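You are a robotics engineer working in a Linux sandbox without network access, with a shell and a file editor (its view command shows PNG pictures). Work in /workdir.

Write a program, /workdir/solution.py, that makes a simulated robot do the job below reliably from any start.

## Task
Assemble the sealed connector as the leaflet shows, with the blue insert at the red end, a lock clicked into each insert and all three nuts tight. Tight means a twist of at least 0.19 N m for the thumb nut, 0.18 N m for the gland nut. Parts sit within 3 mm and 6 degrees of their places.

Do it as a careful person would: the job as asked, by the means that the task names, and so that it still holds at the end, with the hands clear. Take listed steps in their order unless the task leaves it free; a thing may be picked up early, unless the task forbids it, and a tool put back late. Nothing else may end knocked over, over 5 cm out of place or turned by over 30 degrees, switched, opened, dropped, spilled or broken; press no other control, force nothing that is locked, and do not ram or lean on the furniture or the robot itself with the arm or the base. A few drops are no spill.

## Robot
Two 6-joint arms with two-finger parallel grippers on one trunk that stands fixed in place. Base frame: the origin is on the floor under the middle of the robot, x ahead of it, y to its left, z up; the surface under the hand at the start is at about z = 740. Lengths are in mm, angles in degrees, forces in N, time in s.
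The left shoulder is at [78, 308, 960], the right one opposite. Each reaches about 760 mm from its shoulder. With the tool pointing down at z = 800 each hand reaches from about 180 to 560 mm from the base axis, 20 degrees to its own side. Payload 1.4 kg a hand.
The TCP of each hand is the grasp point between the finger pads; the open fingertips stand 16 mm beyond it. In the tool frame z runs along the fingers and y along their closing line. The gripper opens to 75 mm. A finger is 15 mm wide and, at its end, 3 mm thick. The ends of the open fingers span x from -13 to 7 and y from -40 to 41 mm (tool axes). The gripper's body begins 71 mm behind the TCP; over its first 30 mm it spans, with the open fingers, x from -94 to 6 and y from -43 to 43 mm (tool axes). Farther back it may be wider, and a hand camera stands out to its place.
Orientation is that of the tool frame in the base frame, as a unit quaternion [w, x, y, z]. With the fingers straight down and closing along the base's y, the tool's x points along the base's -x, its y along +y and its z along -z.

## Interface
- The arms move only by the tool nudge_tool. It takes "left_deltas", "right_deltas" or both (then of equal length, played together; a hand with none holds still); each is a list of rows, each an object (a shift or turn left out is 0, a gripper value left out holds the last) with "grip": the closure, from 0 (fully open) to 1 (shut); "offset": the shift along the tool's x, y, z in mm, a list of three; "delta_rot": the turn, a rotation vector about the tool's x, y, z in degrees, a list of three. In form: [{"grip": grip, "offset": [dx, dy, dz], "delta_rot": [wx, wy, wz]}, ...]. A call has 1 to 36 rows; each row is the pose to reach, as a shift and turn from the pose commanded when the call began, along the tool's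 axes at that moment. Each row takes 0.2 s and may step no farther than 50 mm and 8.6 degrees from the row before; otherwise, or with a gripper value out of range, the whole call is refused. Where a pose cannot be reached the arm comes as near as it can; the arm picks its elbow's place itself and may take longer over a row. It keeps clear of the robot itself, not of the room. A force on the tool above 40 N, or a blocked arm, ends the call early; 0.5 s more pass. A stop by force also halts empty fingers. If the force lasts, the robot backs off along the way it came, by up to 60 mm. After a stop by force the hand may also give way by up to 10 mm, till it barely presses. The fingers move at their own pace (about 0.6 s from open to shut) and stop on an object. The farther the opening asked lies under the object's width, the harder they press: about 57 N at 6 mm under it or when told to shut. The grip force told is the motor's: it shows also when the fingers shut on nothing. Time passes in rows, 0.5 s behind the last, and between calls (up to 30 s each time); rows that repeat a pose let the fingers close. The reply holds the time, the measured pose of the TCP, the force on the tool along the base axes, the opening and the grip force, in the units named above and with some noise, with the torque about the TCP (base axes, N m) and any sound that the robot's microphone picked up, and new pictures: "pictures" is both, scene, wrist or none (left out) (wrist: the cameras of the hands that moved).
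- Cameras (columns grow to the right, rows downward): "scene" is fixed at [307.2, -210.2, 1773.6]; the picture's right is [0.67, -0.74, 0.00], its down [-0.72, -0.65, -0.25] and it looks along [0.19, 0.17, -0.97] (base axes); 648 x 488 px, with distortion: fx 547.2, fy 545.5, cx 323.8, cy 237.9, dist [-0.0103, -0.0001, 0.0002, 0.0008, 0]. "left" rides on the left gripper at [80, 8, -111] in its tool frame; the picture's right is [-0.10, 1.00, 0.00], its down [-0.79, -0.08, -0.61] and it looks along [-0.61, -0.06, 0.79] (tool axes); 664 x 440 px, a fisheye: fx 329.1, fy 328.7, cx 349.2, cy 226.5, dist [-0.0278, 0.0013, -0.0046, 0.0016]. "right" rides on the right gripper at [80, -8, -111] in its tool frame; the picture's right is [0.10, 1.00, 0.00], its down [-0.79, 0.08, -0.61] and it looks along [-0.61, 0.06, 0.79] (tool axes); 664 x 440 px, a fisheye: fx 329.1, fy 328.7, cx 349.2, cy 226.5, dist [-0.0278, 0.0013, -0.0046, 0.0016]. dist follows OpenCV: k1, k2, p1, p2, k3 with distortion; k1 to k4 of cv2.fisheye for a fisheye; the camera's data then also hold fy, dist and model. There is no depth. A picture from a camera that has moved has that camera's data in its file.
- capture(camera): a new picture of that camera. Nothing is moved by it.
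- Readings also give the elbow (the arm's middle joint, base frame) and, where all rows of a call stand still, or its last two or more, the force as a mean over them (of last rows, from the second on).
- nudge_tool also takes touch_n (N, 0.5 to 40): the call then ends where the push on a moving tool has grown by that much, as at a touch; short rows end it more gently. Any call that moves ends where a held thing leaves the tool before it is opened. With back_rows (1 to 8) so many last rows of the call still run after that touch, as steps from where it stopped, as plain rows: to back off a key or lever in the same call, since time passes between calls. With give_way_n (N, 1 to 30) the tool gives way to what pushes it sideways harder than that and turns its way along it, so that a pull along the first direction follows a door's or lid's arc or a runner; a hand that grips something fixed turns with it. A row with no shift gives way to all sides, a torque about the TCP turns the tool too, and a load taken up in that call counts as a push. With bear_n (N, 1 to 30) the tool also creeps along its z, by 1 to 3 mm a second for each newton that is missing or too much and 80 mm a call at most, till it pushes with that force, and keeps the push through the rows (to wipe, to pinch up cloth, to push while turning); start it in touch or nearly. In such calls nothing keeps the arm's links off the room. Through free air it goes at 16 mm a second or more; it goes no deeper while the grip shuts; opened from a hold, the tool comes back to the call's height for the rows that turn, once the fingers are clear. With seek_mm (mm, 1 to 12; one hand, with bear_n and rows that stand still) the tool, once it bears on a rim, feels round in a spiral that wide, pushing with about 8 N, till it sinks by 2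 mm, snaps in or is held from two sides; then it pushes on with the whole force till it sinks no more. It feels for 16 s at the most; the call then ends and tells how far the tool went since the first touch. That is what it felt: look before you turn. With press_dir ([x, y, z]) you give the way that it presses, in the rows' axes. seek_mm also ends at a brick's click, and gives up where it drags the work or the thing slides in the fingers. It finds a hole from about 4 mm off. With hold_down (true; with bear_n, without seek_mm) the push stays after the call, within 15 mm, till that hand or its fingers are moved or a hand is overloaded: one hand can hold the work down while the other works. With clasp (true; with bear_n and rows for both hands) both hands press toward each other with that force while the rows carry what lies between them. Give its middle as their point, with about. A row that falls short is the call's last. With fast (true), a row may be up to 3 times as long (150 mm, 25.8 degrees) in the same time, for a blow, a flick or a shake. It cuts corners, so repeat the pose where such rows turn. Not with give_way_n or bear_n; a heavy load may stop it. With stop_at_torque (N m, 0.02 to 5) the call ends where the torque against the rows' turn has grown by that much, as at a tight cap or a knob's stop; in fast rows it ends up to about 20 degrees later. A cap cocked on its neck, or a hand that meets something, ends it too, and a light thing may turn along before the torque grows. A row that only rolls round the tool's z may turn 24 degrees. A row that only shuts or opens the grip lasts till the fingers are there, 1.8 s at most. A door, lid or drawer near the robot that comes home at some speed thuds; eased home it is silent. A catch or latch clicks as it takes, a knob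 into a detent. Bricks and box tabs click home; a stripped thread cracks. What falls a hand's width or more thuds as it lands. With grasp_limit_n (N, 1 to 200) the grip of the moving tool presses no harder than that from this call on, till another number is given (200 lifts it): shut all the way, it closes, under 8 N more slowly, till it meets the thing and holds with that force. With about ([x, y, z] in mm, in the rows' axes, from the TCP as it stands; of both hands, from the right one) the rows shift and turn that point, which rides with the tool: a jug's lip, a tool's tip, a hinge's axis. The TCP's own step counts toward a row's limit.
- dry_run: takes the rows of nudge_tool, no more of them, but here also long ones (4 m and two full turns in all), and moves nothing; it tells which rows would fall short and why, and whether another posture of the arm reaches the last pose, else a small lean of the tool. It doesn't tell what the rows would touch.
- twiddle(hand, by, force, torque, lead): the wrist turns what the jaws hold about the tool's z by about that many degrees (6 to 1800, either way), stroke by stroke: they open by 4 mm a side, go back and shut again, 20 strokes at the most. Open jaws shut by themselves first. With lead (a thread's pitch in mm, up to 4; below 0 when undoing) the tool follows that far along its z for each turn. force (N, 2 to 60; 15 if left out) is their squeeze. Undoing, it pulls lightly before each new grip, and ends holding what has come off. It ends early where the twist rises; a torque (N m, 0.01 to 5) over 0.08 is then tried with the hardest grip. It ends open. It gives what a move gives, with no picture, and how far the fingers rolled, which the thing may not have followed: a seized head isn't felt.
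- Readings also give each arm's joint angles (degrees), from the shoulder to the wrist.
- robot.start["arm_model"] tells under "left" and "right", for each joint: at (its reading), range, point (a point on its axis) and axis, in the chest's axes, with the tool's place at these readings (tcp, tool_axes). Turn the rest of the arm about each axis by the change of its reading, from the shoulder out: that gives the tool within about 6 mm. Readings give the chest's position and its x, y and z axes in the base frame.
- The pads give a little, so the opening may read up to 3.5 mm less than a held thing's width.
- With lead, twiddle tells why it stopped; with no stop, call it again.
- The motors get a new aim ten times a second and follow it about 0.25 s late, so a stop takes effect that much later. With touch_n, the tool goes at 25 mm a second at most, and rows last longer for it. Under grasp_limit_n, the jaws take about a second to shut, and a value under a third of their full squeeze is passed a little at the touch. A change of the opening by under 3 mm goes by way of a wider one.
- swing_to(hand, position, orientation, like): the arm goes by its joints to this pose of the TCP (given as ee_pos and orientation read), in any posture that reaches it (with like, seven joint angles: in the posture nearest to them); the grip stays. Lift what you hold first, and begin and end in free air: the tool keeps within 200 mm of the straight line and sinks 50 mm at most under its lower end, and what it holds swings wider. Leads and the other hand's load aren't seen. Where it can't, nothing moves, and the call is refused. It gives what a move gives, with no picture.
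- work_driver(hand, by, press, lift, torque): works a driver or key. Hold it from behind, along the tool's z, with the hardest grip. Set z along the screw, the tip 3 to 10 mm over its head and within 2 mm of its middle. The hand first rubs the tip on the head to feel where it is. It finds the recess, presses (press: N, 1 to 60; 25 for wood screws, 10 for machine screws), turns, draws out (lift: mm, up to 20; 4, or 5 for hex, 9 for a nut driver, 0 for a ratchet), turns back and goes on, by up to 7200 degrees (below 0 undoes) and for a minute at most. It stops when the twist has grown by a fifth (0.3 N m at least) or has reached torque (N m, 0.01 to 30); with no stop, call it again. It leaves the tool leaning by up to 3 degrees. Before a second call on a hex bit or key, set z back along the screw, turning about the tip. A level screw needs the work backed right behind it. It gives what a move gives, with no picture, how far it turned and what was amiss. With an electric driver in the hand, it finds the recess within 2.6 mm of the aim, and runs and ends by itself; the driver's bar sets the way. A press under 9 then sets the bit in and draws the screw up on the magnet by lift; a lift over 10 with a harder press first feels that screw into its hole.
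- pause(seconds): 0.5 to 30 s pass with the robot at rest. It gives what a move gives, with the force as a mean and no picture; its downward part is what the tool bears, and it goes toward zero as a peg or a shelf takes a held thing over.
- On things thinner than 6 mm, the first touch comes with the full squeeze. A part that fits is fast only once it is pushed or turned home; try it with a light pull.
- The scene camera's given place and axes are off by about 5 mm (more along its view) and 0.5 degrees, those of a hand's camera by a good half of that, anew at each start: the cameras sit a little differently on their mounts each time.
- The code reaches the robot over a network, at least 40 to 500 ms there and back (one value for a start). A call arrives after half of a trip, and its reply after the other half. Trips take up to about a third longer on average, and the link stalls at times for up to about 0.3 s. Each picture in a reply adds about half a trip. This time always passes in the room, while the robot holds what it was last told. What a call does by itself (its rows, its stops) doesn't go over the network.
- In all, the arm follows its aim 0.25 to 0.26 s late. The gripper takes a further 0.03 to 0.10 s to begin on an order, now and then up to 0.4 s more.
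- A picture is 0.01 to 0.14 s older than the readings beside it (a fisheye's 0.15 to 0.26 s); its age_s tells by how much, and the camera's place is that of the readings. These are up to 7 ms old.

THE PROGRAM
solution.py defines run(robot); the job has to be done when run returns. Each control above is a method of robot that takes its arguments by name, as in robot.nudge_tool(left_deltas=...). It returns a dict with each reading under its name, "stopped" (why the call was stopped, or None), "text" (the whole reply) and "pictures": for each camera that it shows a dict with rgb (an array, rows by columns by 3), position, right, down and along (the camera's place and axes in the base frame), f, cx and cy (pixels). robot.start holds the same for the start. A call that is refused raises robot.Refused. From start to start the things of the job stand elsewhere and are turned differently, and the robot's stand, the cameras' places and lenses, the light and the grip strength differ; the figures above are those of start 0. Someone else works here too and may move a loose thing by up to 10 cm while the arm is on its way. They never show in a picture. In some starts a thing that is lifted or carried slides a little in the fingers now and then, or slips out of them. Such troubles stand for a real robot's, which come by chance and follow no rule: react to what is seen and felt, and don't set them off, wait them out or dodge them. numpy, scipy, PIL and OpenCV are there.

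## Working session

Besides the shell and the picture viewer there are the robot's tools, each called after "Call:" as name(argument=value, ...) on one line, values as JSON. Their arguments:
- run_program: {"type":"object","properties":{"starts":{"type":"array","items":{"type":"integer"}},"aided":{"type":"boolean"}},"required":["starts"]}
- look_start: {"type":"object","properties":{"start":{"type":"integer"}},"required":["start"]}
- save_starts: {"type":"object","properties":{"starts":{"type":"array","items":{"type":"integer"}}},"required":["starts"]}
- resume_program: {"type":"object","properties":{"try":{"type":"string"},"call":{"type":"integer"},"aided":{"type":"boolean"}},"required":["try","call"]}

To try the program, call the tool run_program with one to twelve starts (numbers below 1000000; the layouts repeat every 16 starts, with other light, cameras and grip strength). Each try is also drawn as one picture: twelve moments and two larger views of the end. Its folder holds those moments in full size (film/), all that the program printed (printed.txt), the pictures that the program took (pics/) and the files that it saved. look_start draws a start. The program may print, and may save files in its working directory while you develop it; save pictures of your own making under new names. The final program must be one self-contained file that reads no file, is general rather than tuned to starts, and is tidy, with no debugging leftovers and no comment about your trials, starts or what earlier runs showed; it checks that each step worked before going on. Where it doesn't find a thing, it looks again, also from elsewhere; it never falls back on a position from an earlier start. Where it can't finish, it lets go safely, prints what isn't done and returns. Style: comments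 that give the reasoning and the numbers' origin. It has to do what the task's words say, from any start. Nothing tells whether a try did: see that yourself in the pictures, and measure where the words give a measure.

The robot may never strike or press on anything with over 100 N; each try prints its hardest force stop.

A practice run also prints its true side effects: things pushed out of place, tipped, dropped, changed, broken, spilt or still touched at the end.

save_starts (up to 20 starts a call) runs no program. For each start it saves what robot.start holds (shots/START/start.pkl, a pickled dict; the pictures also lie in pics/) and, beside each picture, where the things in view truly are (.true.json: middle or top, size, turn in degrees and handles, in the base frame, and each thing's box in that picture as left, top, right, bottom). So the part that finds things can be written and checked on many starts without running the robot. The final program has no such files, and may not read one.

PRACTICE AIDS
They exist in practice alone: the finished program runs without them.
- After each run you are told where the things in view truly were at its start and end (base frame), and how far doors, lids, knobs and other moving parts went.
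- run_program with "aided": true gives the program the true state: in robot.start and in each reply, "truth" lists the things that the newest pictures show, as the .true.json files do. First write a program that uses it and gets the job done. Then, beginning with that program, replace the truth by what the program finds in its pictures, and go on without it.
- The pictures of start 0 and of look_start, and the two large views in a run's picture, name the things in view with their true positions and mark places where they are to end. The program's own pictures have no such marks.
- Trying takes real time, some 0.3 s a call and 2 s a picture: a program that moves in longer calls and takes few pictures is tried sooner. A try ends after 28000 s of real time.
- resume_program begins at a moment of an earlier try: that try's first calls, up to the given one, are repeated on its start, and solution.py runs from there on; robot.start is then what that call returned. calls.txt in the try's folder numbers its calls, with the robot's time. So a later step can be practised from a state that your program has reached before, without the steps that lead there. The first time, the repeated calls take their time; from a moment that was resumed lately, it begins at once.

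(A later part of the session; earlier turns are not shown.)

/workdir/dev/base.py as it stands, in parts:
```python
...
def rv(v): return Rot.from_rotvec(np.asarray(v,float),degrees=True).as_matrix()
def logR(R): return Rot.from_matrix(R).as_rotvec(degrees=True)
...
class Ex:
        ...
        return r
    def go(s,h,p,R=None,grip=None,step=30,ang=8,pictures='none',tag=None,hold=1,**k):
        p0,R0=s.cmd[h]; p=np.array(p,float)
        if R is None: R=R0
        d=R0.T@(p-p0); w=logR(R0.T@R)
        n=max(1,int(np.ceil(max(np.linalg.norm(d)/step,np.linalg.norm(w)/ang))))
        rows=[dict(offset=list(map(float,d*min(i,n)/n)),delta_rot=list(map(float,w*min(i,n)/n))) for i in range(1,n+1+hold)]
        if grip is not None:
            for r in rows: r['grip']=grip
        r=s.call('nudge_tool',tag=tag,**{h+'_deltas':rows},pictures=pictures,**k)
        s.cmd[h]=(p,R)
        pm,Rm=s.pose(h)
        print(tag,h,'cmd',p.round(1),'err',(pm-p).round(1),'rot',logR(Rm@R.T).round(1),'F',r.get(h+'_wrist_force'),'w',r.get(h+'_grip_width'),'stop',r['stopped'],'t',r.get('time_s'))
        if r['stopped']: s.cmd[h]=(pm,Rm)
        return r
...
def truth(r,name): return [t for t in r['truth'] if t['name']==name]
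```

Call:
run_program(starts=[10,7,8,11], aided=true)

```text
start 10: the program ran to its end; ended at 84 s after 33 calls; force stops 0; side effects: none; picture: runs/003_start10/film.png
truly, at the start (base frame, mm): connector shell middle [462.0, -68.0, 780.0], turned -96.0 degrees; blue contact insert middle [469.0, 110.0, 758.0], turned 169.0 degrees; white contact insert middle [238.0, 33.0, 758.0], turned 165.0 degrees; green contact insert middle [589.0, -4.0, 758.0], turned 45.0 degrees; yellow contact insert middle [358.0, -2.0, 758.0], turned -154.0 degrees; gasket middle [268.0, 161.0, 742.0], turned 86.0 degrees; connector hood middle [486.0, -215.0, 768.0], turned -7.0 degrees; insert lock middle [335.0, 93.0, 750.0], turned -99.0 degrees; insert lock middle [496.0, 159.0, 750.0], turned 75.0 degrees; insert lock middle [400.0, 79.0, 750.0], turned 123.0 degrees; insert lock middle [547.0, 110.0, 750.0], turned 177.0 degrees; thumb nut middle [368.0, -188.0, 747.0], turned 45.0 degrees; thumb nut middle [310.0, -144.0, 747.0], turned -113.0 degrees; gland nut middle [240.0, -71.0, 749.0], turned -141.0 degrees; clothes peg middle [300.0, 430.0, 745.0], turned -10.0 degrees; peg tub middle [300.0, 305.0, 760.0], turned -90.0 degrees
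truly, at the end (base frame, mm): connector shell middle [459.0, -67.0, 780.0], turned -96.0 degrees; blue contact insert middle [469.0, 110.0, 758.0], turned 169.0 degrees; white contact insert middle [238.0, 33.0, 758.0], turned 165.0 degrees; green contact insert middle [589.0, -4.0, 758.0], turned 45.0 degrees; yellow contact insert middle [358.0, -2.0, 758.0], turned -154.0 degrees; gasket middle [268.0, 161.0, 742.0], turned 86.0 degrees; connector hood middle [486.0, -215.0, 768.0], turned -7.0 degrees; insert lock middle [335.0, 93.0, 750.0], turned -99.0 degrees; insert lock middle [496.0, 159.0, 750.0], turned 75.0 degrees; insert lock middle [400.0, 79.0, 750.0], turned 123.0 degrees; insert lock middle [547.0, 110.0, 750.0], turned 177.0 degrees; thumb nut middle [368.0, -188.0, 747.0], turned 45.0 degrees; thumb nut middle [310.0, -144.0, 747.0], turned -113.0 degrees; gland nut middle [240.0, -71.0, 749.0], turned -141.0 degrees; gasket rest middle [303.0, -15.0, 746.0], turned -90.0 degrees; clothes peg middle [300.0, 430.0, 745.0], turned -10.0 degrees
8.9] err [-0.6 -0.5 -1. ] rot [-0.2  0.3 -0.2] F [1.2, -0.4, 0.6] w 75.0 stop None t 51.8
cal right cmd [ 458.5 -124.1  898.8] err [-0.7 -0.8 -0.3] rot [-0.1 -0.2  0.3] F [-0.9, -0.3, -0.4] w 75.0 stop None t 53.5
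cal right cmd [473.2 -90.3 857.9] err [-0.9 -0.4 -1.3] rot [ 0.   0.4 -0.2] F [1.0, 0.2, -1.0] w 75.0 stop None t 56.5
up right cmd [ 400. -200.  950.] err [ 1.2 -0.1 -0.4] rot [ 0.2 -0.1  0.5] F [0.8, 0.3, 0.8] w 75.0 stop None t 60.4
home right cmd [ 280. -420.  980.] err [-0.2 -1.6 -1.7] rot [-0.2  0.   0.1] F [1.3, -0.5, -0.1] w 75.0 stop None t 63.1
wall 65.18276357650757
pitch 0 84.0
pre right cmd [ 402. -108.  900.] err [-0.6  0.1 -1.9] rot [ 0.2 -0.1  0.1] F [-1.3, -0.5, -0.5] w 75.0 stop None t 66.3
pre right cmd [462. -68. 840.] err [-0.9 -1.3 -1. ] rot [ 0.2 -0.1  0.1] F [-1.8, -0.8, 0.8] w 75.0 stop None t 68.0
down right cmd [462. -68. 762.] err [-1.3 -1.1 -0.8] rot [0.  0.2 0.2] F [-0.9, -0.4, 0.7] w 75.0 stop None t 72.1
grip right cmd [462. -68. 762.] err [-0.6 -0.9 -0.6] rot [ 0.1 -0.2  0.2] F [2.6, 1.7, 2.4] w 54.0 stop None t 74.0
lift right cmd [462. -68. 777.] err [-1.2  0.6 -4.6] rot [ 0.1 -0.1  0.3] F [-0.1, -0.5, -2.2] w 54.0 stop None t 76.3
[{'name': 'connector shell', 'centre': [458.0, -67.0, 790.0], 'size': [176.0, 56.0, 81.0], 'yaw': -96.0, 'tilt': 0, 'foot_top_z': [750.0, 831.0]}]
time_s: 78.1
left_ee_pos: [279.4, 420.9, 981.0]
left_orientation: [0.0, -0.002, 1.0, 0.002]
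left_wrist_force: [-0.8, -0.4, 0.0]
left_mean force: [0.25, -0.01, -0.22]
left_ft_torque: [-0.02, 0.01, 0.03]
left_grip_width: 75.0
left_gripper_force: 0.0
left_joint angles: [-24.6, 3.7, 0.0, 100.5, 75.6, 90.2, -24.4]
left_elbow: [94.1, 315.0, 1223.1]
right_ee_pos: [460.8, -67.4, 772.5]
right_orientation: [0.001, -0.671, 0.741, 0.0]
right_wrist_force: [0.9, 0.8, -3.5]
right_mean force: [0.48, 0.32, -3.47]
right_ft_torque: [0.04, 0.02, 0.0]
right_grip_width: 54.0
right_gripper_force: 57.4
right_joint angles: [34.3, 60.4, 0.0, 61.2, 58.2, 90.0, -50.0]
right_elbow: [265.9, -158.9, 1090.0]
chest position: [0.1, 0.1, 960.0]
chest axes: [[1.0, 0.0, 0.0], [0.0, 1.0, 0.0], [0.0, 0.0, 1.0]]
down right cmd [462. -68. 762.] err [-1.4  0.3 -0.3] rot [ 0.1 -0.1  0.3] F [1.1, 2.1, 1.6] w 54.0 stop None t 79.8
open right cmd [462. -68. 762.] err [-1.7  0.7 -0.3] rot [ 0.1 -0.1  0.3] F [-0.1, -0.2, 0.1] w 74.9 stop None t 81.9
up right cmd [442. -68. 850.] err [ 0.2 -0.9 -1.6] rot [ 0.2 -0.   0.4] F [-0.2, -1.1, -1.0] w 74.9 stop None t 83.6
wall 87.25086951255798

start 7: the program ran to its end; ended at 89 s after 33 calls; force stops 0; side effects: none; picture: runs/003_start7/film.png
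truly, at the start (base frame, mm): connector shell middle [480.0, -15.0, 780.0], turned -90.0 degrees; blue contact insert middle [559.0, 34.0, 758.0], turned -78.0 degrees; white contact insert middle [531.0, 121.0, 758.0], turned 69.0 degrees; green contact insert middle [554.0, 172.0, 758.0], turned 38.0 degrees; yellow contact insert middle [368.0, 108.0, 758.0], turned -13.0 degrees; gasket middle [294.0, -8.0, 749.0], turned 107.0 degrees; connector hood middle [553.0, -192.0, 768.0], turned -168.0 degrees; insert lock middle [290.0, 124.0, 750.0], turned 140.0 degrees; insert lock middle [440.0, 128.0, 750.0], turned 110.0 degrees; insert lock middle [440.0, 222.0, 757.0], turned 3.0 degrees; insert lock middle [630.0, 175.0, 750.0], turned -122.0 degrees; thumb nut middle [381.0, -155.0, 747.0], turned -85.0 degrees; thumb nut middle [305.0, -144.0, 747.0], turned -140.0 degrees; gland nut middle [291.0, -241.0, 749.0], turned 149.0 degrees; gasket rest middle [353.0, -15.0, 746.0], turned -90.0 degrees; clothes peg middle [350.0, 430.0, 745.0], turned -10.0 degrees
truly, at the end (base frame, mm): connector shell middle [459.0, -17.0, 780.0], turned -90.0 degrees; blue contact insert middle [559.0, 34.0, 758.0], turned -78.0 degrees; white contact insert middle [531.0, 121.0, 758.0], turned 69.0 degrees; green contact insert middle [554.0, 172.0, 758.0], turned 38.0 degrees; yellow contact insert middle [368.0, 108.0, 758.0], turned -13.0 degrees; gasket middle [294.0, -8.0, 749.0], turned 107.0 degrees; connector hood middle [553.0, -192.0, 768.0], turned -168.0 degrees; insert lock middle [290.0, 124.0, 750.0], turned 140.0 degrees; insert lock middle [440.0, 128.0, 750.0], turned 110.0 degrees; insert lock middle [440.0, 222.0, 757.0], turned 3.0 degrees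; insert lock middle [630.0, 175.0, 750.0], turned -122.0 degrees; thumb nut middle [381.0, -155.0, 747.0], turned -85.0 degrees; thumb nut middle [305.0, -144.0, 747.0], turned -140.0 degrees; gland nut middle [291.0, -241.0, 749.0], turned 149.0 degrees; gasket rest middle [353.0, -15.0, 746.0], turned -90.0 degrees; clothes peg middle [350.0, 430.0, 745.0], turned -10.0 degrees
2 0.3] F [0.6, 0.2, 0.7] w 75.2 stop None t 59.2
cal right cmd [457.5 -60.8 908.3] err [-1.2  0.   1.1] rot [ 0.2 -0.  -0.2] F [0.3, 0.8, 0.4] w 75.2 stop None t 60.8
up right cmd [ 400. -200.  950.] err [-0.1  1.  -1.3] rot [0.1 0.1 0.2] F [1.8, -0.2, 0.4] w 75.2 stop None t 63.1
home right cmd [ 280. -420.  980.] err [-1.  -1.5 -0.2] rot [-0.3  0.1 -0.2] F [0.9, -0.5, 0.1] w 75.2 stop None t 65.9
wall 66.73999285697937
pitch 39 90.0
pre right cmd [420. -55. 900.] err [-1.1  0.8  0.4] rot [ 0.2 -0.  -0.3] F [-0.3, -0.5, 0.9] w 75.2 stop None t 69.7
pre right cmd [480. -15. 840.] err [-16.3  -9.3   6.6] rot [-0.8  1.  -0.3] F [0.5, 0.3, 0.2] w 75.2 stop None t 71.4
down right cmd [480. -15. 762.] err [-13.1  -6.7  11.5] rot [ 0.2 -0.2  0. ] F [-2.5, 0.3, 3.7] w 74.8 stop None t 75.7
grip right cmd [480. -15. 762.] err [-10.   -5.8  13. ] rot [ 0.2 -0.8  0.1] F [2.1, 1.6, 6.1] w 36.8 stop None t 78.2
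lift right cmd [480. -15. 777.] err [-11.3  -7.    6. ] rot [-0.2  0.   0. ] F [-1.0, -0.4, -3.2] w 36.8 stop None t 80.8
[{'name': 'connector shell', 'centre': [467.0, -16.0, 788.0], 'size': [176.0, 56.0, 81.0], 'yaw': -89.0, 'tilt': 0, 'foot_top_z': [746.0, 829.0]}]
time_s: 82.9
left_ee_pos: [278.7, 419.4, 979.3]
left_orientation: [0.0, 0.0, 1.0, 0.004]
left_wrist_force: [0.9, 0.5, 0.0]
left_mean force: [0.1, 0.02, -0.1]
left_ft_torque: [-0.04, 0.0, 0.02]
left_grip_width: 75.2
left_gripper_force: 0.1
left_joint angles: [-24.2, 3.5, 0.0, 101.2, 75.2, 90.4, -24.2]
left_elbow: [92.8, 315.0, 1223.9]
right_ee_pos: [468.7, -21.9, 783.1]
right_orientation: [-0.001, -0.707, 0.707, -0.001]
right_wrist_force: [-0.6, 0.4, -4.1]
right_mean force: [0.1, 0.03, -3.47]
right_ft_torque: [-0.05, -0.02, -0.02]
right_grip_width: 36.8
right_gripper_force: 54.7
right_joint angles: [38.3, 71.0, 0.0, 37.8, 71.2, 90.1, -51.7]
right_elbow: [272.0, -132.9, 1046.0]
chest position: [-0.1, -0.1, 960.1]
chest axes: [[1.0, 0.0, 0.0], [0.0, 1.0, 0.0], [0.0, 0.0, 1.0]]
down right cmd [480. -15. 762.] err [-11.3  -6.8  13.6] rot [ 0.1 -0.1  0. ] F [2.2, 1.8, 1.3] w 36.8 stop stopped in row 5 (right hand): the force on the tool changed by as much as was asked; the commanded pose now lies on the row's line, as far along as the tool got t 84.8
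open right cmd [468.7 -21.8 775.6] err [ 2.1 -0.1  0.2] rot [-0.  -0.6  0.1] F [2.0, 1.1, 1.7] w 74.8 stop None t 87.0
up right cmd [460. -15. 850.] err [ 0.1 -2.  -0.3] rot [-0.5  0.   0.2] F [2.0, 0.6, -0.2] w 74.8 stop None t 88.6
wall 91.77853226661682

start 8: the program ran to its end; ended at 83 s after 33 calls; force stops 0; side effects: none; picture: runs/003_start8/film.png
truly, at the start (base frame, mm): connector shell middle [545.0, -7.0, 780.0], turned 1.0 degrees; blue contact insert middle [496.0, 111.0, 758.0], turned -90.0 degrees; white contact insert middle [411.0, 98.0, 758.0], turned -149.0 degrees; green contact insert middle [513.0, 152.0, 758.0], turned -122.0 degrees; yellow contact insert middle [505.0, 61.0, 758.0], turned -19.0 degrees; gasket middle [284.0, 66.0, 742.0], turned 91.0 degrees; connector hood middle [526.0, -120.0, 768.0], turned 28.0 degrees; insert lock middle [373.0, 144.0, 750.0], turned 93.0 degrees; insert lock middle [402.0, 201.0, 750.0], turned -144.0 degrees; insert lock middle [515.0, 203.0, 750.0], turned -24.0 degrees; insert lock middle [626.0, 246.0, 750.0], turned -169.0 degrees; thumb nut middle [413.0, -94.0, 747.0], turned -116.0 degrees; thumb nut middle [414.0, -4.0, 747.0], turned -55.0 degrees; gland nut middle [384.0, -148.0, 749.0], turned -97.0 degrees; clothes peg middle [350.0, 480.0, 745.0], turned -10.0 degrees; gasket rest middle [353.0, 35.0, 746.0], turned -90.0 degrees
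truly, at the end (base frame, mm): connector shell middle [541.0, -14.0, 780.0], turned 1.0 degrees; blue contact insert middle [496.0, 111.0, 758.0], turned -90.0 degrees; white contact insert middle [411.0, 98.0, 758.0], turned -149.0 degrees; green contact insert middle [513.0, 152.0, 758.0], turned -122.0 degrees; yellow contact insert middle [505.0, 61.0, 758.0], turned -19.0 degrees; gasket middle [284.0, 66.0, 742.0], turned 91.0 degrees; connector hood middle [594.0, -160.0, 768.0], turned 32.0 degrees; insert lock middle [373.0, 144.0, 750.0], turned 93.0 degrees; insert lock middle [402.0, 201.0, 750.0], turned -144.0 degrees; insert lock middle [515.0, 203.0, 750.0], turned -24.0 degrees; insert lock middle [626.0, 246.0, 750.0], turned -169.0 degrees; thumb nut middle [413.0, -94.0, 747.0], turned -116.0 degrees; thumb nut middle [414.0, -4.0, 747.0], turned -55.0 degrees; gland nut middle [384.0, -148.0, 749.0], turned -97.0 degrees; gasket rest middle [353.0, 35.0, 746.0], turned -90.0 degrees; peg tub middle [350.0, 355.0, 760.0], turned -90.0 degrees
ot [-0.5  0.1  0.3] F [1.4, 0.6, 1.1] w 74.9 stop None t 53.5
cal right cmd [502.4 -33.8 887.7] err [-0.9 -0.5  0.2] rot [ 0.   0.1 -0.2] F [2.2, 1.2, 0.0] w 74.9 stop None t 56.1
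up right cmd [ 400. -200.  950.] err [-3.  -3.4  0.1] rot [-0.1  0.   0.1] F [2.0, 0.4, 0.1] w 74.9 stop None t 58.5
home right cmd [ 280. -420.  980.] err [-0.5 -1.8  0. ] rot [-0.3  0.  -0.3] F [0.6, -1.0, 0.9] w 74.9 stop None t 61.4
wall 64.54716467857361
pitch 27 1.0
pre right cmd [485. -47. 900.] err [ 0.5  2.7 -1.7] rot [ 0.2 -0.1 -0. ] F [-1.3, -0.8, -0.1] w 74.9 stop None t 65.3
pre right cmd [545.  -7. 840.] err [0.7 3.1 1.7] rot [ 0.2 -0.1 -0. ] F [-0.7, -1.9, 0.4] w 74.9 stop None t 67.0
down right cmd [545.  -7. 762.] err [-0.1  2.6  2.7] rot [ 0.1  0.  -0.1] F [-0.4, -0.4, 5.6] w 74.9 stop None t 71.2
grip right cmd [545.  -7. 762.] err [1.3 4.3 2.3] rot [ 0.8 -0.2 -0.1] F [2.1, 3.1, 4.3] w 55.3 stop None t 73.2
lift right cmd [545.  -7. 777.] err [-4.2 -1.1 -5.6] rot [ 0.1  1.  -0. ] F [1.9, 1.4, -3.9] w 55.3 stop None t 75.7
[{'name': 'connector shell', 'centre': [539.0, -15.0, 786.0], 'size': [176.0, 56.0, 81.0], 'yaw': 0.0, 'tilt': 1, 'foot_top_z': [744.0, 829.0]}]
time_s: 77.6
left_ee_pos: [280.2, 422.7, 981.5]
left_orientation: [0.0, -0.003, 1.0, 0.004]
left_wrist_force: [-0.1, 0.4, 0.4]
left_mean force: [0.15, 0.08, -0.06]
left_ft_torque: [0.02, 0.01, 0.03]
left_grip_width: 74.9
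left_gripper_force: 0.0
left_joint angles: [-24.7, 4.0, 0.0, 100.2, 75.6, 90.4, -24.5]
left_elbow: [94.8, 316.0, 1222.9]
right_ee_pos: [540.8, -8.1, 771.4]
right_orientation: [0.225, -0.008, 0.974, 0.003]
right_wrist_force: [1.6, 1.1, -3.6]
right_mean force: [1.55, 1.13, -3.68]
right_ft_torque: [0.03, 0.0, 0.01]
right_grip_width: 55.3
right_gripper_force: 49.7
right_joint angles: [33.1, 65.6, 0.0, 52.0, 39.9, 103.5, 29.5]
right_elbow: [278.0, -158.1, 1068.9]
chest position: [0.2, 0.0, 960.1]
chest axes: [[1.0, 0.0, -0.0001], [0.0, 1.0, 0.0], [0.0001, 0.0, 1.0]]
down right cmd [545.  -7. 762.] err [-2.6  0.   3.2] rot [ 0.3  0.9 -0.1] F [0.2, 0.8, -1.2] w 55.3 stop stopped in row 5 (right hand): the force on the tool changed by as much as was asked; the commanded pose now lies on the row's line, as far along as the tool got t 79.3
open right cmd [542.4  -7.  765.2] err [-0.5 -2.7  0.4] rot [-0.5  0.2  0.2] F [-0.9, -1.1, 0.5] w 74.9 stop None t 81.0
up right cmd [525.  -7. 850.] err [ 0.4 -1.1 -4.7] rot [-0.   0.1  0.2] F [0.4, 0.9, -1.3] w 74.9 stop None t 82.5
wall 85.41097521781921

start 11: the program ran to its end; ended at 77 s after 33 calls; force stops 0; side effects: none; picture: runs/003_start11/film.png
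truly, at the start (base frame, mm): connector shell middle [479.0, -82.0, 780.0], turned -106.0 degrees; blue contact insert middle [432.0, 88.0, 758.0], turned 2.0 degrees; white contact insert middle [239.0, 23.0, 758.0], turned -139.0 degrees; green contact insert middle [524.0, 49.0, 758.0], turned 40.0 degrees; yellow contact insert middle [310.0, 47.0, 758.0], turned 172.0 degrees; gasket middle [353.0, -121.0, 754.0], turned -69.0 degrees; connector hood middle [488.0, -253.0, 768.0], turned 1.0 degrees; insert lock middle [361.0, 54.0, 750.0], turned 97.0 degrees; insert lock middle [300.0, 105.0, 750.0], turned -35.0 degrees; insert lock middle [526.0, 96.0, 750.0], turned -60.0 degrees; insert lock middle [460.0, 231.0, 750.0], turned 152.0 degrees; thumb nut middle [234.0, -125.0, 747.0], turned 169.0 degrees; thumb nut middle [244.0, -202.0, 747.0], turned 10.0 degrees; gland nut middle [283.0, -261.0, 749.0], turned 147.0 degrees; gasket rest middle [341.0, -99.0, 746.0], turned -104.0 degrees; lock rack middle [410.0, 157.0, 748.0], turned -90.0 degrees
truly, at the end (base frame, mm): connector shell middle [483.0, -82.0, 780.0], turned -106.0 degrees; blue contact insert middle [432.0, 88.0, 758.0], turned 2.0 degrees; white contact insert middle [239.0, 23.0, 758.0], turned -139.0 degrees; green contact insert middle [524.0, 49.0, 758.0], turned 40.0 degrees; yellow contact insert middle [310.0, 47.0, 758.0], turned 172.0 degrees; gasket middle [353.0, -121.0, 754.0], turned -69.0 degrees; connector hood middle [488.0, -253.0, 768.0], turned 1.0 degrees; insert lock middle [361.0, 54.0, 750.0], turned 97.0 degrees; insert lock middle [300.0, 105.0, 750.0], turned -35.0 degrees; insert lock middle [526.0, 96.0, 750.0], turned -60.0 degrees; insert lock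 middle [460.0, 231.0, 750.0], turned 152.0 degrees; thumb nut middle [234.0, -125.0, 747.0], turned 169.0 degrees; thumb nut middle [244.0, -202.0, 747.0], turned 10.0 degrees; gland nut middle [283.0, -261.0, 749.0], turned 147.0 degrees; gasket rest middle [341.0, -99.0, 746.0], turned -104.0 degrees; clothes peg middle [300.0, 380.0, 745.0], turned -10.0 degrees
 897.6] err [0.4 0.9 0.3] rot [0.  0.2 0.2] F [0.0, -0.5, -0.2] w 74.9 stop None t 47.3
cal right cmd [452.1 -82.  865.8] err [-0.9  1.5  0.5] rot [0.  0.  0.2] F [-2.3, -1.0, -0.5] w 74.9 stop None t 48.6
cal right cmd [415.9 -80.7 913.5] err [-0.3  0.3  0.2] rot [-0.1  0.4  0. ] F [0.9, 1.0, 0.9] w 74.9 stop None t 52.3
up right cmd [ 400. -200.  950.] err [-0.2 -1.4  0.1] rot [0.  0.2 0.5] F [-0.5, 0.0, -0.2] w 74.9 stop None t 55.1
home right cmd [ 280. -420.  980.] err [ 0.9 -0.9  0.8] rot [-0.3  0.   0. ] F [1.3, -0.4, -0.1] w 74.9 stop None t 57.7
wall 61.679160833358765
pitch 0 74.0
pre right cmd [ 419. -122.  900.] err [0.7 1.1 1.1] rot [ 0.3 -0.2 -0.4] F [-1.8, -1.0, -0.8] w 74.9 stop None t 60.9
pre right cmd [479. -82. 840.] err [ 1.8 -0.4  2.6] rot [ 0.3 -0.2 -0.3] F [-1.6, -0.5, -0.1] w 74.9 stop None t 62.5
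down right cmd [479. -82. 762.] err [ 1.5 -0.6  1.3] rot [ 0.2 -0.1 -0.2] F [2.0, 1.8, -0.4] w 74.9 stop None t 66.5
grip right cmd [479. -82. 762.] err [ 0.6 -0.9 -0.1] rot [ 0.2  0.1 -0.1] F [2.5, 0.5, 0.7] w 54.9 stop None t 68.4
lift right cmd [479. -82. 777.] err [ 0.  -0.2 -3.6] rot [ 0.4  0.  -0. ] F [0.6, 0.7, -4.0] w 54.9 stop None t 70.7
[{'name': 'connector shell', 'centre': [482.0, -82.0, 791.0], 'size': [176.0, 56.0, 81.0], 'yaw': -106.0, 'tilt': 0, 'foot_top_z': [750.0, 832.0]}]
time_s: 72.4
left_ee_pos: [278.6, 421.4, 981.0]
left_orientation: [0.0, -0.002, 1.0, 0.003]
left_wrist_force: [0.9, -0.6, -0.2]
left_mean force: [-0.14, 0.02, 0.02]
left_ft_torque: [0.0, -0.02, 0.01]
left_grip_width: 74.9
left_gripper_force: 0.1
left_joint angles: [-24.7, 3.6, 0.0, 100.6, 75.6, 90.2, -24.5]
left_elbow: [93.0, 314.9, 1222.9]
right_ee_pos: [479.1, -82.1, 773.4]
right_orientation: [0.002, -0.602, 0.799, 0.003]
right_wrist_force: [1.6, 1.1, -3.2]
right_mean force: [1.35, 0.69, -3.56]
right_ft_torque: [-0.02, -0.01, 0.01]
right_grip_width: 54.9
right_gripper_force: 58.9
right_joint angles: [31.0, 64.3, 0.0, 53.3, 62.1, 89.7, -43.0]
right_elbow: [280.9, -166.9, 1073.9]
chest position: [-0.1, 0.1, 960.2]
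chest axes: [[1.0, 0.0, -0.0001], [0.0, 1.0, 0.0], [0.0001, 0.0, 1.0]]
down right cmd [479. -82. 762.] err [ 0.3 -0.2 -0.2] rot [ 0.4 -0.1 -0. ] F [-2.4, -1.2, -0.2] w 54.9 stop None t 74.0
open right cmd [479. -82. 762.] err [-0.4 -0.6 -0.6] rot [-0.1  0.1 -0. ] F [1.5, 0.9, -1.2] w 74.9 stop None t 75.7
up right cmd [459. -82. 850.] err [ 0.3  0.  -2.7] rot [-0.1  0.1  0.1] F [1.1, 0.5, -0.3] w 74.9 stop None t 77.3
wall 82.6997561454773
```

```bash
cd /workdir; ls runs; for d in runs/00[3-6]*; do echo $d; grep -v -E '^(cal|left_|chest|right_|time_s|right j)' $d/printed.txt | cut -c1-260; grep 'mean force' $d/printed.txt; done
```

```text
002_start0
003_start10
003_start11
003_start7
003_start8
runs/003_start10
home left cmd [280. 420. 980.] err [-0.2  1.  -0.2] rot [0.1 0.  0. ] F [-0.4, 1.4, -0.5] w 75.0 stop None t 1.0
home right cmd [ 280. -420.  980.] err [ 1.5 -0.9  0. ] rot [-0.2  0.1 -0.1] F [-0.8, 0.6, 0.5] w 75.0 stop None t 3.5
up left cmd [400. 200. 950.] err [-0.8  0.1 -0.2] rot [ 0.  -0.2 -0.2] F [1.2, -1.0, 0.8] w 75.0 stop None t 32.1
home left cmd [280. 420. 980.] err [-0.1  1.1  0.5] rot [0.3 0.  0.1] F [0.0, -0.2, -0.2] w 75.0 stop None t 34.8
up right cmd [ 400. -200.  950.] err [ 1.2 -0.1 -0.4] rot [ 0.2 -0.1  0.5] F [0.8, 0.3, 0.8] w 75.0 stop None t 60.4
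home right cmd [ 280. -420.  980.] err [-0.2 -1.6 -1.7] rot [-0.2  0.   0.1] F [1.3, -0.5, -0.1] w 75.0 stop None t 63.1
wall 65.18276357650757
pitch 0 84.0
pre right cmd [ 402. -108.  900.] err [-0.6  0.1 -1.9] rot [ 0.2 -0.1  0.1] F [-1.3, -0.5, -0.5] w 75.0 stop None t 66.3
pre right cmd [462. -68. 840.] err [-0.9 -1.3 -1. ] rot [ 0.2 -0.1  0.1] F [-1.8, -0.8, 0.8] w 75.0 stop None t 68.0
down right cmd [462. -68. 762.] err [-1.3 -1.1 -0.8] rot [0.  0.2 0.2] F [-0.9, -0.4, 0.7] w 75.0 stop None t 72.1
grip right cmd [462. -68. 762.] err [-0.6 -0.9 -0.6] rot [ 0.1 -0.2  0.2] F [2.6, 1.7, 2.4] w 54.0 stop None t 74.0
lift right cmd [462. -68. 777.] err [-1.2  0.6 -4.6] rot [ 0.1 -0.1  0.3] F [-0.1, -0.5, -2.2] w 54.0 stop None t 76.3
[{'name': 'connector shell', 'centre': [458.0, -67.0, 790.0], 'size': [176.0, 56.0, 81.0], 'yaw': -96.0, 'tilt': 0, 'foot_top_z': [750.0, 831.0]}]
down right cmd [462. -68. 762.] err [-1.4  0.3 -0.3] rot [ 0.1 -0.1  0.3] F [1.1, 2.1, 1.6] w 54.0 stop None t 79.8
open right cmd [462. -68. 762.] err [-1.7  0.7 -0.3] rot [ 0.1 -0.1  0.3] F [-0.1, -0.2, 0.1] w 74.9 stop None t 81.9
up right cmd [442. -68. 850.] err [ 0.2 -0.9 -1.6] rot [ 0.2 -0.   0.4] F [-0.2, -1.1, -1.0] w 74.9 stop None t 83.6
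wall 87.25086951255798
left_mean force: [0.25, -0.01, -0.22]
right_mean force: [0.48, 0.32, -3.47]
runs/003_start11
home left cmd [280. 420. 980.] err [-2.3  2.  -0.7] rot [ 0.2  0.  -0.1] F [-0.5, 0.1, 0.0] w 74.9 stop None t 3.2
home right cmd [ 280. -420.  980.] err [-1.2  0.8 -0.8] rot [-0.1 -0.1  0. ] F [-0.6, 1.0, 0.0] w 74.9 stop None t 5.4
up left cmd [400. 200. 950.] err [-0.2 -0.1  1.1] rot [-0.1 -0.1  0.2] F [-1.5, 1.1, -1.6] w 74.9 stop None t 27.7
home left cmd [280. 420. 980.] err [-1.3  2.   1.1] rot [0.3 0.  0.2] F [0.8, -0.1, 0.0] w 74.9 stop None t 30.3
up right cmd [ 400. -200.  950.] err [-0.2 -1.4  0.1] rot [0.  0.2 0.5] F [-0.5, 0.0, -0.2] w 74.9 stop None t 55.1
home right cmd [ 280. -420.  980.] err [ 0.9 -0.9  0.8] rot [-0.3  0.   0. ] F [1.3, -0.4, -0.1] w 74.9 stop None t 57.7
wall 61.679160833358765
pitch 0 74.0
pre right cmd [ 419. -122.  900.] err [0.7 1.1 1.1] rot [ 0.3 -0.2 -0.4] F [-1.8, -1.0, -0.8] w 74.9 stop None t 60.9
pre right cmd [479. -82. 840.] err [ 1.8 -0.4  2.6] rot [ 0.3 -0.2 -0.3] F [-1.6, -0.5, -0.1] w 74.9 stop None t 62.5
down right cmd [479. -82. 762.] err [ 1.5 -0.6  1.3] rot [ 0.2 -0.1 -0.2] F [2.0, 1.8, -0.4] w 74.9 stop None t 66.5
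grip right cmd [479. -82. 762.] err [ 0.6 -0.9 -0.1] rot [ 0.2  0.1 -0.1] F [2.5, 0.5, 0.7] w 54.9 stop None t 68.4
lift right cmd [479. -82. 777.] err [ 0.  -0.2 -3.6] rot [ 0.4  0.  -0. ] F [0.6, 0.7, -4.0] w 54.9 stop None t 70.7
[{'name': 'connector shell', 'centre': [482.0, -82.0, 791.0], 'size': [176.0, 56.0, 81.0], 'yaw': -106.0, 'tilt': 0, 'foot_top_z': [750.0, 832.0]}]
down right cmd [479. -82. 762.] err [ 0.3 -0.2 -0.2] rot [ 0.4 -0.1 -0. ] F [-2.4, -1.2, -0.2] w 54.9 stop None t 74.0
open right cmd [479. -82. 762.] err [-0.4 -0.6 -0.6] rot [-0.1  0.1 -0. ] F [1.5, 0.9, -1.2] w 74.9 stop None t 75.7
up right cmd [459. -82. 850.] err [ 0.3  0.  -2.7] rot [-0.1  0.1  0.1] F [1.1, 0.5, -0.3] w 74.9 stop None t 77.3
wall 82.6997561454773
left_mean force: [-0.14, 0.02, 0.02]
right_mean force: [1.35, 0.69, -3.56]
runs/003_start7
home left cmd [280. 420. 980.] err [-2.   0.1 -0.6] rot [ 0.1  0.  -0.1] F [-0.7, -0.5, -0.6] w 75.2 stop None t 1.5
home right cmd [ 280. -420.  980.] err [-0.5 -0.6  0.1] rot [-0.6  0.   0. ] F [-1.2, 0.4, -0.4] w 75.2 stop None t 4.7
up left cmd [400. 200. 950.] err [ 0.4 -1.3 -0.1] rot [ 0.   0.1 -0.3] F [1.0, 0.1, -0.6] w 75.2 stop None t 34.4
home left cmd [280. 420. 980.] err [-1.2 -0.2 -0.7] rot [0.6 0.1 0. ] F [0.6, 0.3, -0.1] w 75.2 stop None t 37.2
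up right cmd [ 400. -200.  950.] err [-0.1  1.  -1.3] rot [0.1 0.1 0.2] F [1.8, -0.2, 0.4] w 75.2 stop None t 63.1
home right cmd [ 280. -420.  980.] err [-1.  -1.5 -0.2] rot [-0.3  0.1 -0.2] F [0.9, -0.5, 0.1] w 75.2 stop None t 65.9
wall 66.73999285697937
pitch 39 90.0
pre right cmd [420. -55. 900.] err [-1.1  0.8  0.4] rot [ 0.2 -0.  -0.3] F [-0.3, -0.5, 0.9] w 75.2 stop None t 69.7
pre right cmd [480. -15. 840.] err [-16.3  -9.3   6.6] rot [-0.8  1.  -0.3] F [0.5, 0.3, 0.2] w 75.2 stop None t 71.4
down right cmd [480. -15. 762.] err [-13.1  -6.7  11.5] rot [ 0.2 -0.2  0. ] F [-2.5, 0.3, 3.7] w 74.8 stop None t 75.7
grip right cmd [480. -15. 762.] err [-10.   -5.8  13. ] rot [ 0.2 -0.8  0.1] F [2.1, 1.6, 6.1] w 36.8 stop None t 78.2
lift right cmd [480. -15. 777.] err [-11.3  -7.    6. ] rot [-0.2  0.   0. ] F [-1.0, -0.4, -3.2] w 36.8 stop None t 80.8
[{'name': 'connector shell', 'centre': [467.0, -16.0, 788.0], 'size': [176.0, 56.0, 81.0], 'yaw': -89.0, 'tilt': 0, 'foot_top_z': [746.0, 829.0]}]
down right cmd [480. -15. 762.] err [-11.3  -6.8  13.6] rot [ 0.1 -0.1  0. ] F [2.2, 1.8, 1.3] w 36.8 stop stopped in row 5 (right hand): the force on the tool changed by as much as was asked; the commanded pose now lies on the row's line, as far along as the 
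open right cmd [468.7 -21.8 775.6] err [ 2.1 -0.1  0.2] rot [-0.  -0.6  0.1] F [2.0, 1.1, 1.7] w 74.8 stop None t 87.0
up right cmd [460. -15. 850.] err [ 0.1 -2.  -0.3] rot [-0.5  0.   0.2] F [2.0, 0.6, -0.2] w 74.8 stop None t 88.6
wall 91.77853226661682
left_mean force: [0.1, 0.02, -0.1]
right_mean force: [0.1, 0.03, -3.47]
runs/003_start8
home left cmd [280. 420. 980.] err [-0.6 -0.8 -0.4] rot [ 0.2 -0.3  0. ] F [-0.5, -0.6, -0.2] w 74.9 stop None t 1.4
home right cmd [ 280. -420.  980.] err [-2.3  0.5 -1.5] rot [-0.2  0.1 -0.2] F [0.0, -0.2, -1.1] w 74.9 stop None t 4.6
up left cmd [400. 200. 950.] err [-0.1 -1.8  0.3] rot [0.1 0.1 0.2] F [-0.4, -0.2, -0.2] w 74.9 stop None t 28.9
home left cmd [280. 420. 980.] err [0.1 3.  0.8] rot [0.5 0.1 0.3] F [0.1, 0.2, -0.5] w 74.9 stop None t 31.7
up right cmd [ 400. -200.  950.] err [-3.  -3.4  0.1] rot [-0.1  0.   0.1] F [2.0, 0.4, 0.1] w 74.9 stop None t 58.5
home right cmd [ 280. -420.  980.] err [-0.5 -1.8  0. ] rot [-0.3  0.  -0.3] F [0.6, -1.0, 0.9] w 74.9 stop None t 61.4
wall 64.54716467857361
pitch 27 1.0
pre right cmd [485. -47. 900.] err [ 0.5  2.7 -1.7] rot [ 0.2 -0.1 -0. ] F [-1.3, -0.8, -0.1] w 74.9 stop None t 65.3
pre right cmd [545.  -7. 840.] err [0.7 3.1 1.7] rot [ 0.2 -0.1 -0. ] F [-0.7, -1.9, 0.4] w 74.9 stop None t 67.0
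down right cmd [545.  -7. 762.] err [-0.1  2.6  2.7] rot [ 0.1  0.  -0.1] F [-0.4, -0.4, 5.6] w 74.9 stop None t 71.2
grip right cmd [545.  -7. 762.] err [1.3 4.3 2.3] rot [ 0.8 -0.2 -0.1] F [2.1, 3.1, 4.3] w 55.3 stop None t 73.2
lift right cmd [545.  -7. 777.] err [-4.2 -1.1 -5.6] rot [ 0.1  1.  -0. ] F [1.9, 1.4, -3.9] w 55.3 stop None t 75.7
[{'name': 'connector shell', 'centre': [539.0, -15.0, 786.0], 'size': [176.0, 56.0, 81.0], 'yaw': 0.0, 'tilt': 1, 'foot_top_z': [744.0, 829.0]}]
down right cmd [545.  -7. 762.] err [-2.6  0.   3.2] rot [ 0.3  0.9 -0.1] F [0.2, 0.8, -1.2] w 55.3 stop stopped in row 5 (right hand): the force on the tool changed by as much as was asked; the commanded pose now lies on the row's line, as far along as the to
open right cmd [542.4  -7.  765.2] err [-0.5 -2.7  0.4] rot [-0.5  0.2  0.2] F [-0.9, -1.1, 0.5] w 74.9 stop None t 81.0
up right cmd [525.  -7. 850.] err [ 0.4 -1.1 -4.7] rot [-0.   0.1  0.2] F [0.4, 0.9, -1.3] w 74.9 stop None t 82.5
wall 85.41097521781921
left_mean force: [0.15, 0.08, -0.06]
right_mean force: [1.55, 1.13, -3.68]
```

```bash
cd /workdir; cat > dev/vis0.py <<'E'
import numpy as np, cv2, pickle, sys, glob
sys.path.insert(0,'/workdir/dev')
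from base import *
def T_(R=np.eye(3),p=(0,0,0)):
    T=np.eye(4);T[:3,:3]=R;T[:3,3]=p;return T
def ap(T,P): return P@T[:3,:3].T+T[:3,3]
def inv(T): return T_(T[:3,:3].T,-T[:3,:3].T@T[:3,3])
def ex(x): return T_(rv(x[3:6]),x[:3])
def lg(T): return np.r_[T[:3,3],logR(T[:3,:3])]
class Cam:
    def __init__(s,d):
        s.d=d;s.rgb=d['rgb'];R=np.array([d['right'],d['down'],d['along']],float).T
        u,_,v=np.linalg.svd(R);s.T=T_(u@v,d['position']);s.f=np.array([d['f'],d['fy']]);s.c=np.array([d['cx'],d['cy']]);s.k=np.array(d['dist']);s.fish=d['model']=='fisheye'
        s.img=cv2.GaussianBlur(np.sqrt(s.rgb.astype(np.float32)*255),(0,0),0.7)
    def proj(s,P):
        k=s.k
        if s.fish:
            r=np.hypot(P[...,0],P[...,1])+1e-9;t=np.arctan2(r,P[...,2]);t2=t*t
            return P[...,:2]*(t*(1+t2*(k[0]+t2*(k[1]+t2*(k[2]+t2*k[3]))))/r)[...,None]*s.f+s.c
        x,y=P[...,0]/P[...,2],P[...,1]/P[...,2];r=x*x+y*y;g=1+r*(k[0]+r*(k[1]+r*k[4]))
        return np.stack([x*g+2*k[2]*x*y+k[3]*(r+2*x*x),y*g+k[2]*(r+2*y*y)+2*k[3]*x*y],-1)*s.f+s.c
    def ray(s,uv):
        m=(np.asarray(uv,float)-s.c)/s.f
        if s.fish:
            td=np.linalg.norm(m,axis=-1)+1e-9;t=td.copy();k=s.k
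            for _ in range(6): t2=t*t;t=td/(1+t2*(k[0]+t2*(k[1]+t2*(k[2]+t2*k[3]))))
            return np.concatenate([m*(np.sin(t)/td)[...,None],np.cos(t)[...,None]],-1)
        v=np.concatenate([m,np.ones_like(m[...,:1])],-1)
        for _ in range(4): v[...,:2]+=(uv-s.proj(v))/s.f
        return v/np.linalg.norm(v,axis=-1,keepdims=True)
def box_edges(x0,x1,y0,y1,z0,z1,which='tbv'):
    c=[(x0,y0),(x1,y0),(x1,y1),(x0,y1)];E=[]
    for i in range(4):
        a,b=c[i],c[(i+1)%4]
        if 't' in which:E.append([(*a,z1),(*b,z1)])
        if 'b' in which:E.append([(*a,z0),(*b,z0)])
        if 'v' in which:E.append([(*a,z0),(*a,z1)])
    return E
def hidden(P,eye,boxes,eps=0.25):
    D=eye-P;out=np.zeros(len(P),bool);D=np.where(np.abs(D)<1e-9,1e-9,D)
    for b in boxes:
        lo=np.array(b[0::2])+eps*.2;hi=np.array(b[1::2])-eps*.2
        t0=(lo-P)/D;t1=(hi-P)/D
        a=np.minimum(t0,t1).max(1);c=np.maximum(t0,t1).min(1)
        out|=(c>a)&(c>0)&(a<1)
    return out
def samples(E,ns):
    P=[];D=[]
    for e,n in zip(np.array(E,float),ns):
        u=(np.arange(n)+0.5)/n;P.append(e[0]+u[:,None]*(e[1]-e[0]));d=e[1]-e[0];D.append(np.tile(d/np.linalg.norm(d),(n,1)))
    return np.vstack(P),np.vstack(D)
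def profile(cam,uv,nrm,w,step=0.5):
    s=np.arange(-w,w+step/2,step);tg=nrm[:,::-1]*[1,-1];acc=0
    for o in (-1.2,0,1.2):
        q=(uv+o*tg)[:,None]+s[None,:,None]*nrm[:,None]
        acc=acc+cv2.remap(cam.img,q[...,0].astype(np.float32),q[...,1].astype(np.float32),cv2.INTER_LINEAR,borderMode=cv2.BORDER_REPLICATE)/3
    g=np.linalg.norm(acc[:,2:]-acc[:,:-2],axis=2)/(2*step)
    return s[1:-1],g
def search(cam,uv,nrm,w,thr=3):
    s,g=profile(cam,uv,nrm,w+1)
    pk=(g[:,1:-1]>=g[:,:-2])&(g[:,1:-1]>g[:,2:])&(g[:,1:-1]>thr)
    sc=pk*np.minimum(g[:,1:-1],15)*np.exp(-0.5*(s[1:-1]/(0.6*w))**2)
    i=sc.argmax(1)+1;r=np.arange(len(uv));a,b,c=g[r,i-1],g[r,i],g[r,i+1]
    off=s[i]+0.5*0.5*(a-c)/np.minimum(a-2*b+c,-1e-6)
    return off,sc.max(1)>0,b
def normals(cam,Pc,Dc):
    uv=cam.proj(Pc);t=cam.proj(Pc+0.1*Dc)-uv;t/=np.linalg.norm(t,axis=1,keepdims=True)+1e-12
    return uv,t[:,::-1]*[1,-1]
def draw(cam,uv,sc=2,crop=None,col=(0,255,0),im=None):
    if im is None: im=cv2.resize(cam.rgb[...,::-1],None,fx=sc,fy=sc,interpolation=cv2.INTER_CUBIC)
    for p in uv:
        if np.all(np.abs(p)<2000): cv2.circle(im,tuple(np.round(((p+.5)*sc-.5)*16).astype(int)),12,col,-1,cv2.LINE_AA,4)
    return im
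def crop(im,uv,sc,m=15):
    lo=np.maximum((uv.min(0)-m)*sc,0).astype(int);hi=((uv.max(0)+m)*sc).astype(int);return im[lo[1]:hi[1],lo[0]:hi[0]]
def sheet(ims,cols,out):
    h=max(i.shape[0] for i in ims); w=max(i.shape[1] for i in ims)
    M=np.zeros((h*((len(ims)+cols-1)//cols),w*cols,3),np.uint8)
    for k,i in enumerate(ims): M[k//cols*h:k//cols*h+i.shape[0],k%cols*w:k%cols*w+i.shape[1]]=i
    cv2.imwrite(out,M)
def shell_model(g):
    B=[(-88,88,-28,28,0,g['h0']),(-g['bx'],g['bx'],-g['by'],g['by'],g['h0'],g['h1']),(-g['cx'],g['cx'],-g['cy'],g['cy'],g['h1'],g['h2'])]
    E=box_edges(*B[0],'tb')+box_edges(*B[1],'tv')+box_edges(*B[2],'tbv')
    for i in range(4):
        c=(i-1.5)*g['pitch'];E+=box_edges(c-g['px'],c+g['px'],-g['py'],g['py'],0,g['h2'],'t')
    return E,B
G0=dict(h0=3,h1=17,h2=26,bx=75,by=26,cx=51,cy=19,pitch=24,px=10,py=15.5,sx=63,sr=3)
def stud_edges(g,eye):
    E=[]
    for sx in (-g['sx'],g['sx']):
        d=eye[:2]-[sx,0];n=np.array([-d[1],d[0]])/np.linalg.norm(d)
        for k in(-1,1):
            q=np.array([sx,0])+k*g['sr']*n;E.append([(*q,g['h1']+3),(*q,76)])
    return E
E
cat > dev/t1.py <<'E'
from vis0 import *
ims=[]
for run in ['003_start10','003_start8']:
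    log=pickle.load(open(f'/workdir/runs/{run}/log.pkl','rb'))
    L=[l for l in log if l[0]=='cal']
    for tag,name,k,r in [L[1],L[11]]:
        h=list(r['pictures'])[0];cam=Cam(r['pictures'][h]);t=truth(r,'connector shell')[0]
        To=T_(rv([0,0,t['yaw']]),[*t['centre'][:2],740]);M=inv(cam.T)@To;eye=inv(M)[:3,3]
        E,B=shell_model(G0);E=E+stud_edges(G0,eye);ns=[max(2,int(np.linalg.norm(np.subtract(*e))/2.5)) for e in E]
        P,D=samples(E,ns);v=~hidden(P,eye,B)
        ims.append(draw(cam,cam.proj(ap(M,P[v])),1))
sheet(ims,2,'/tmp/a.png')
E
cd dev; python3 t1.py
```

```text
(no output)
```

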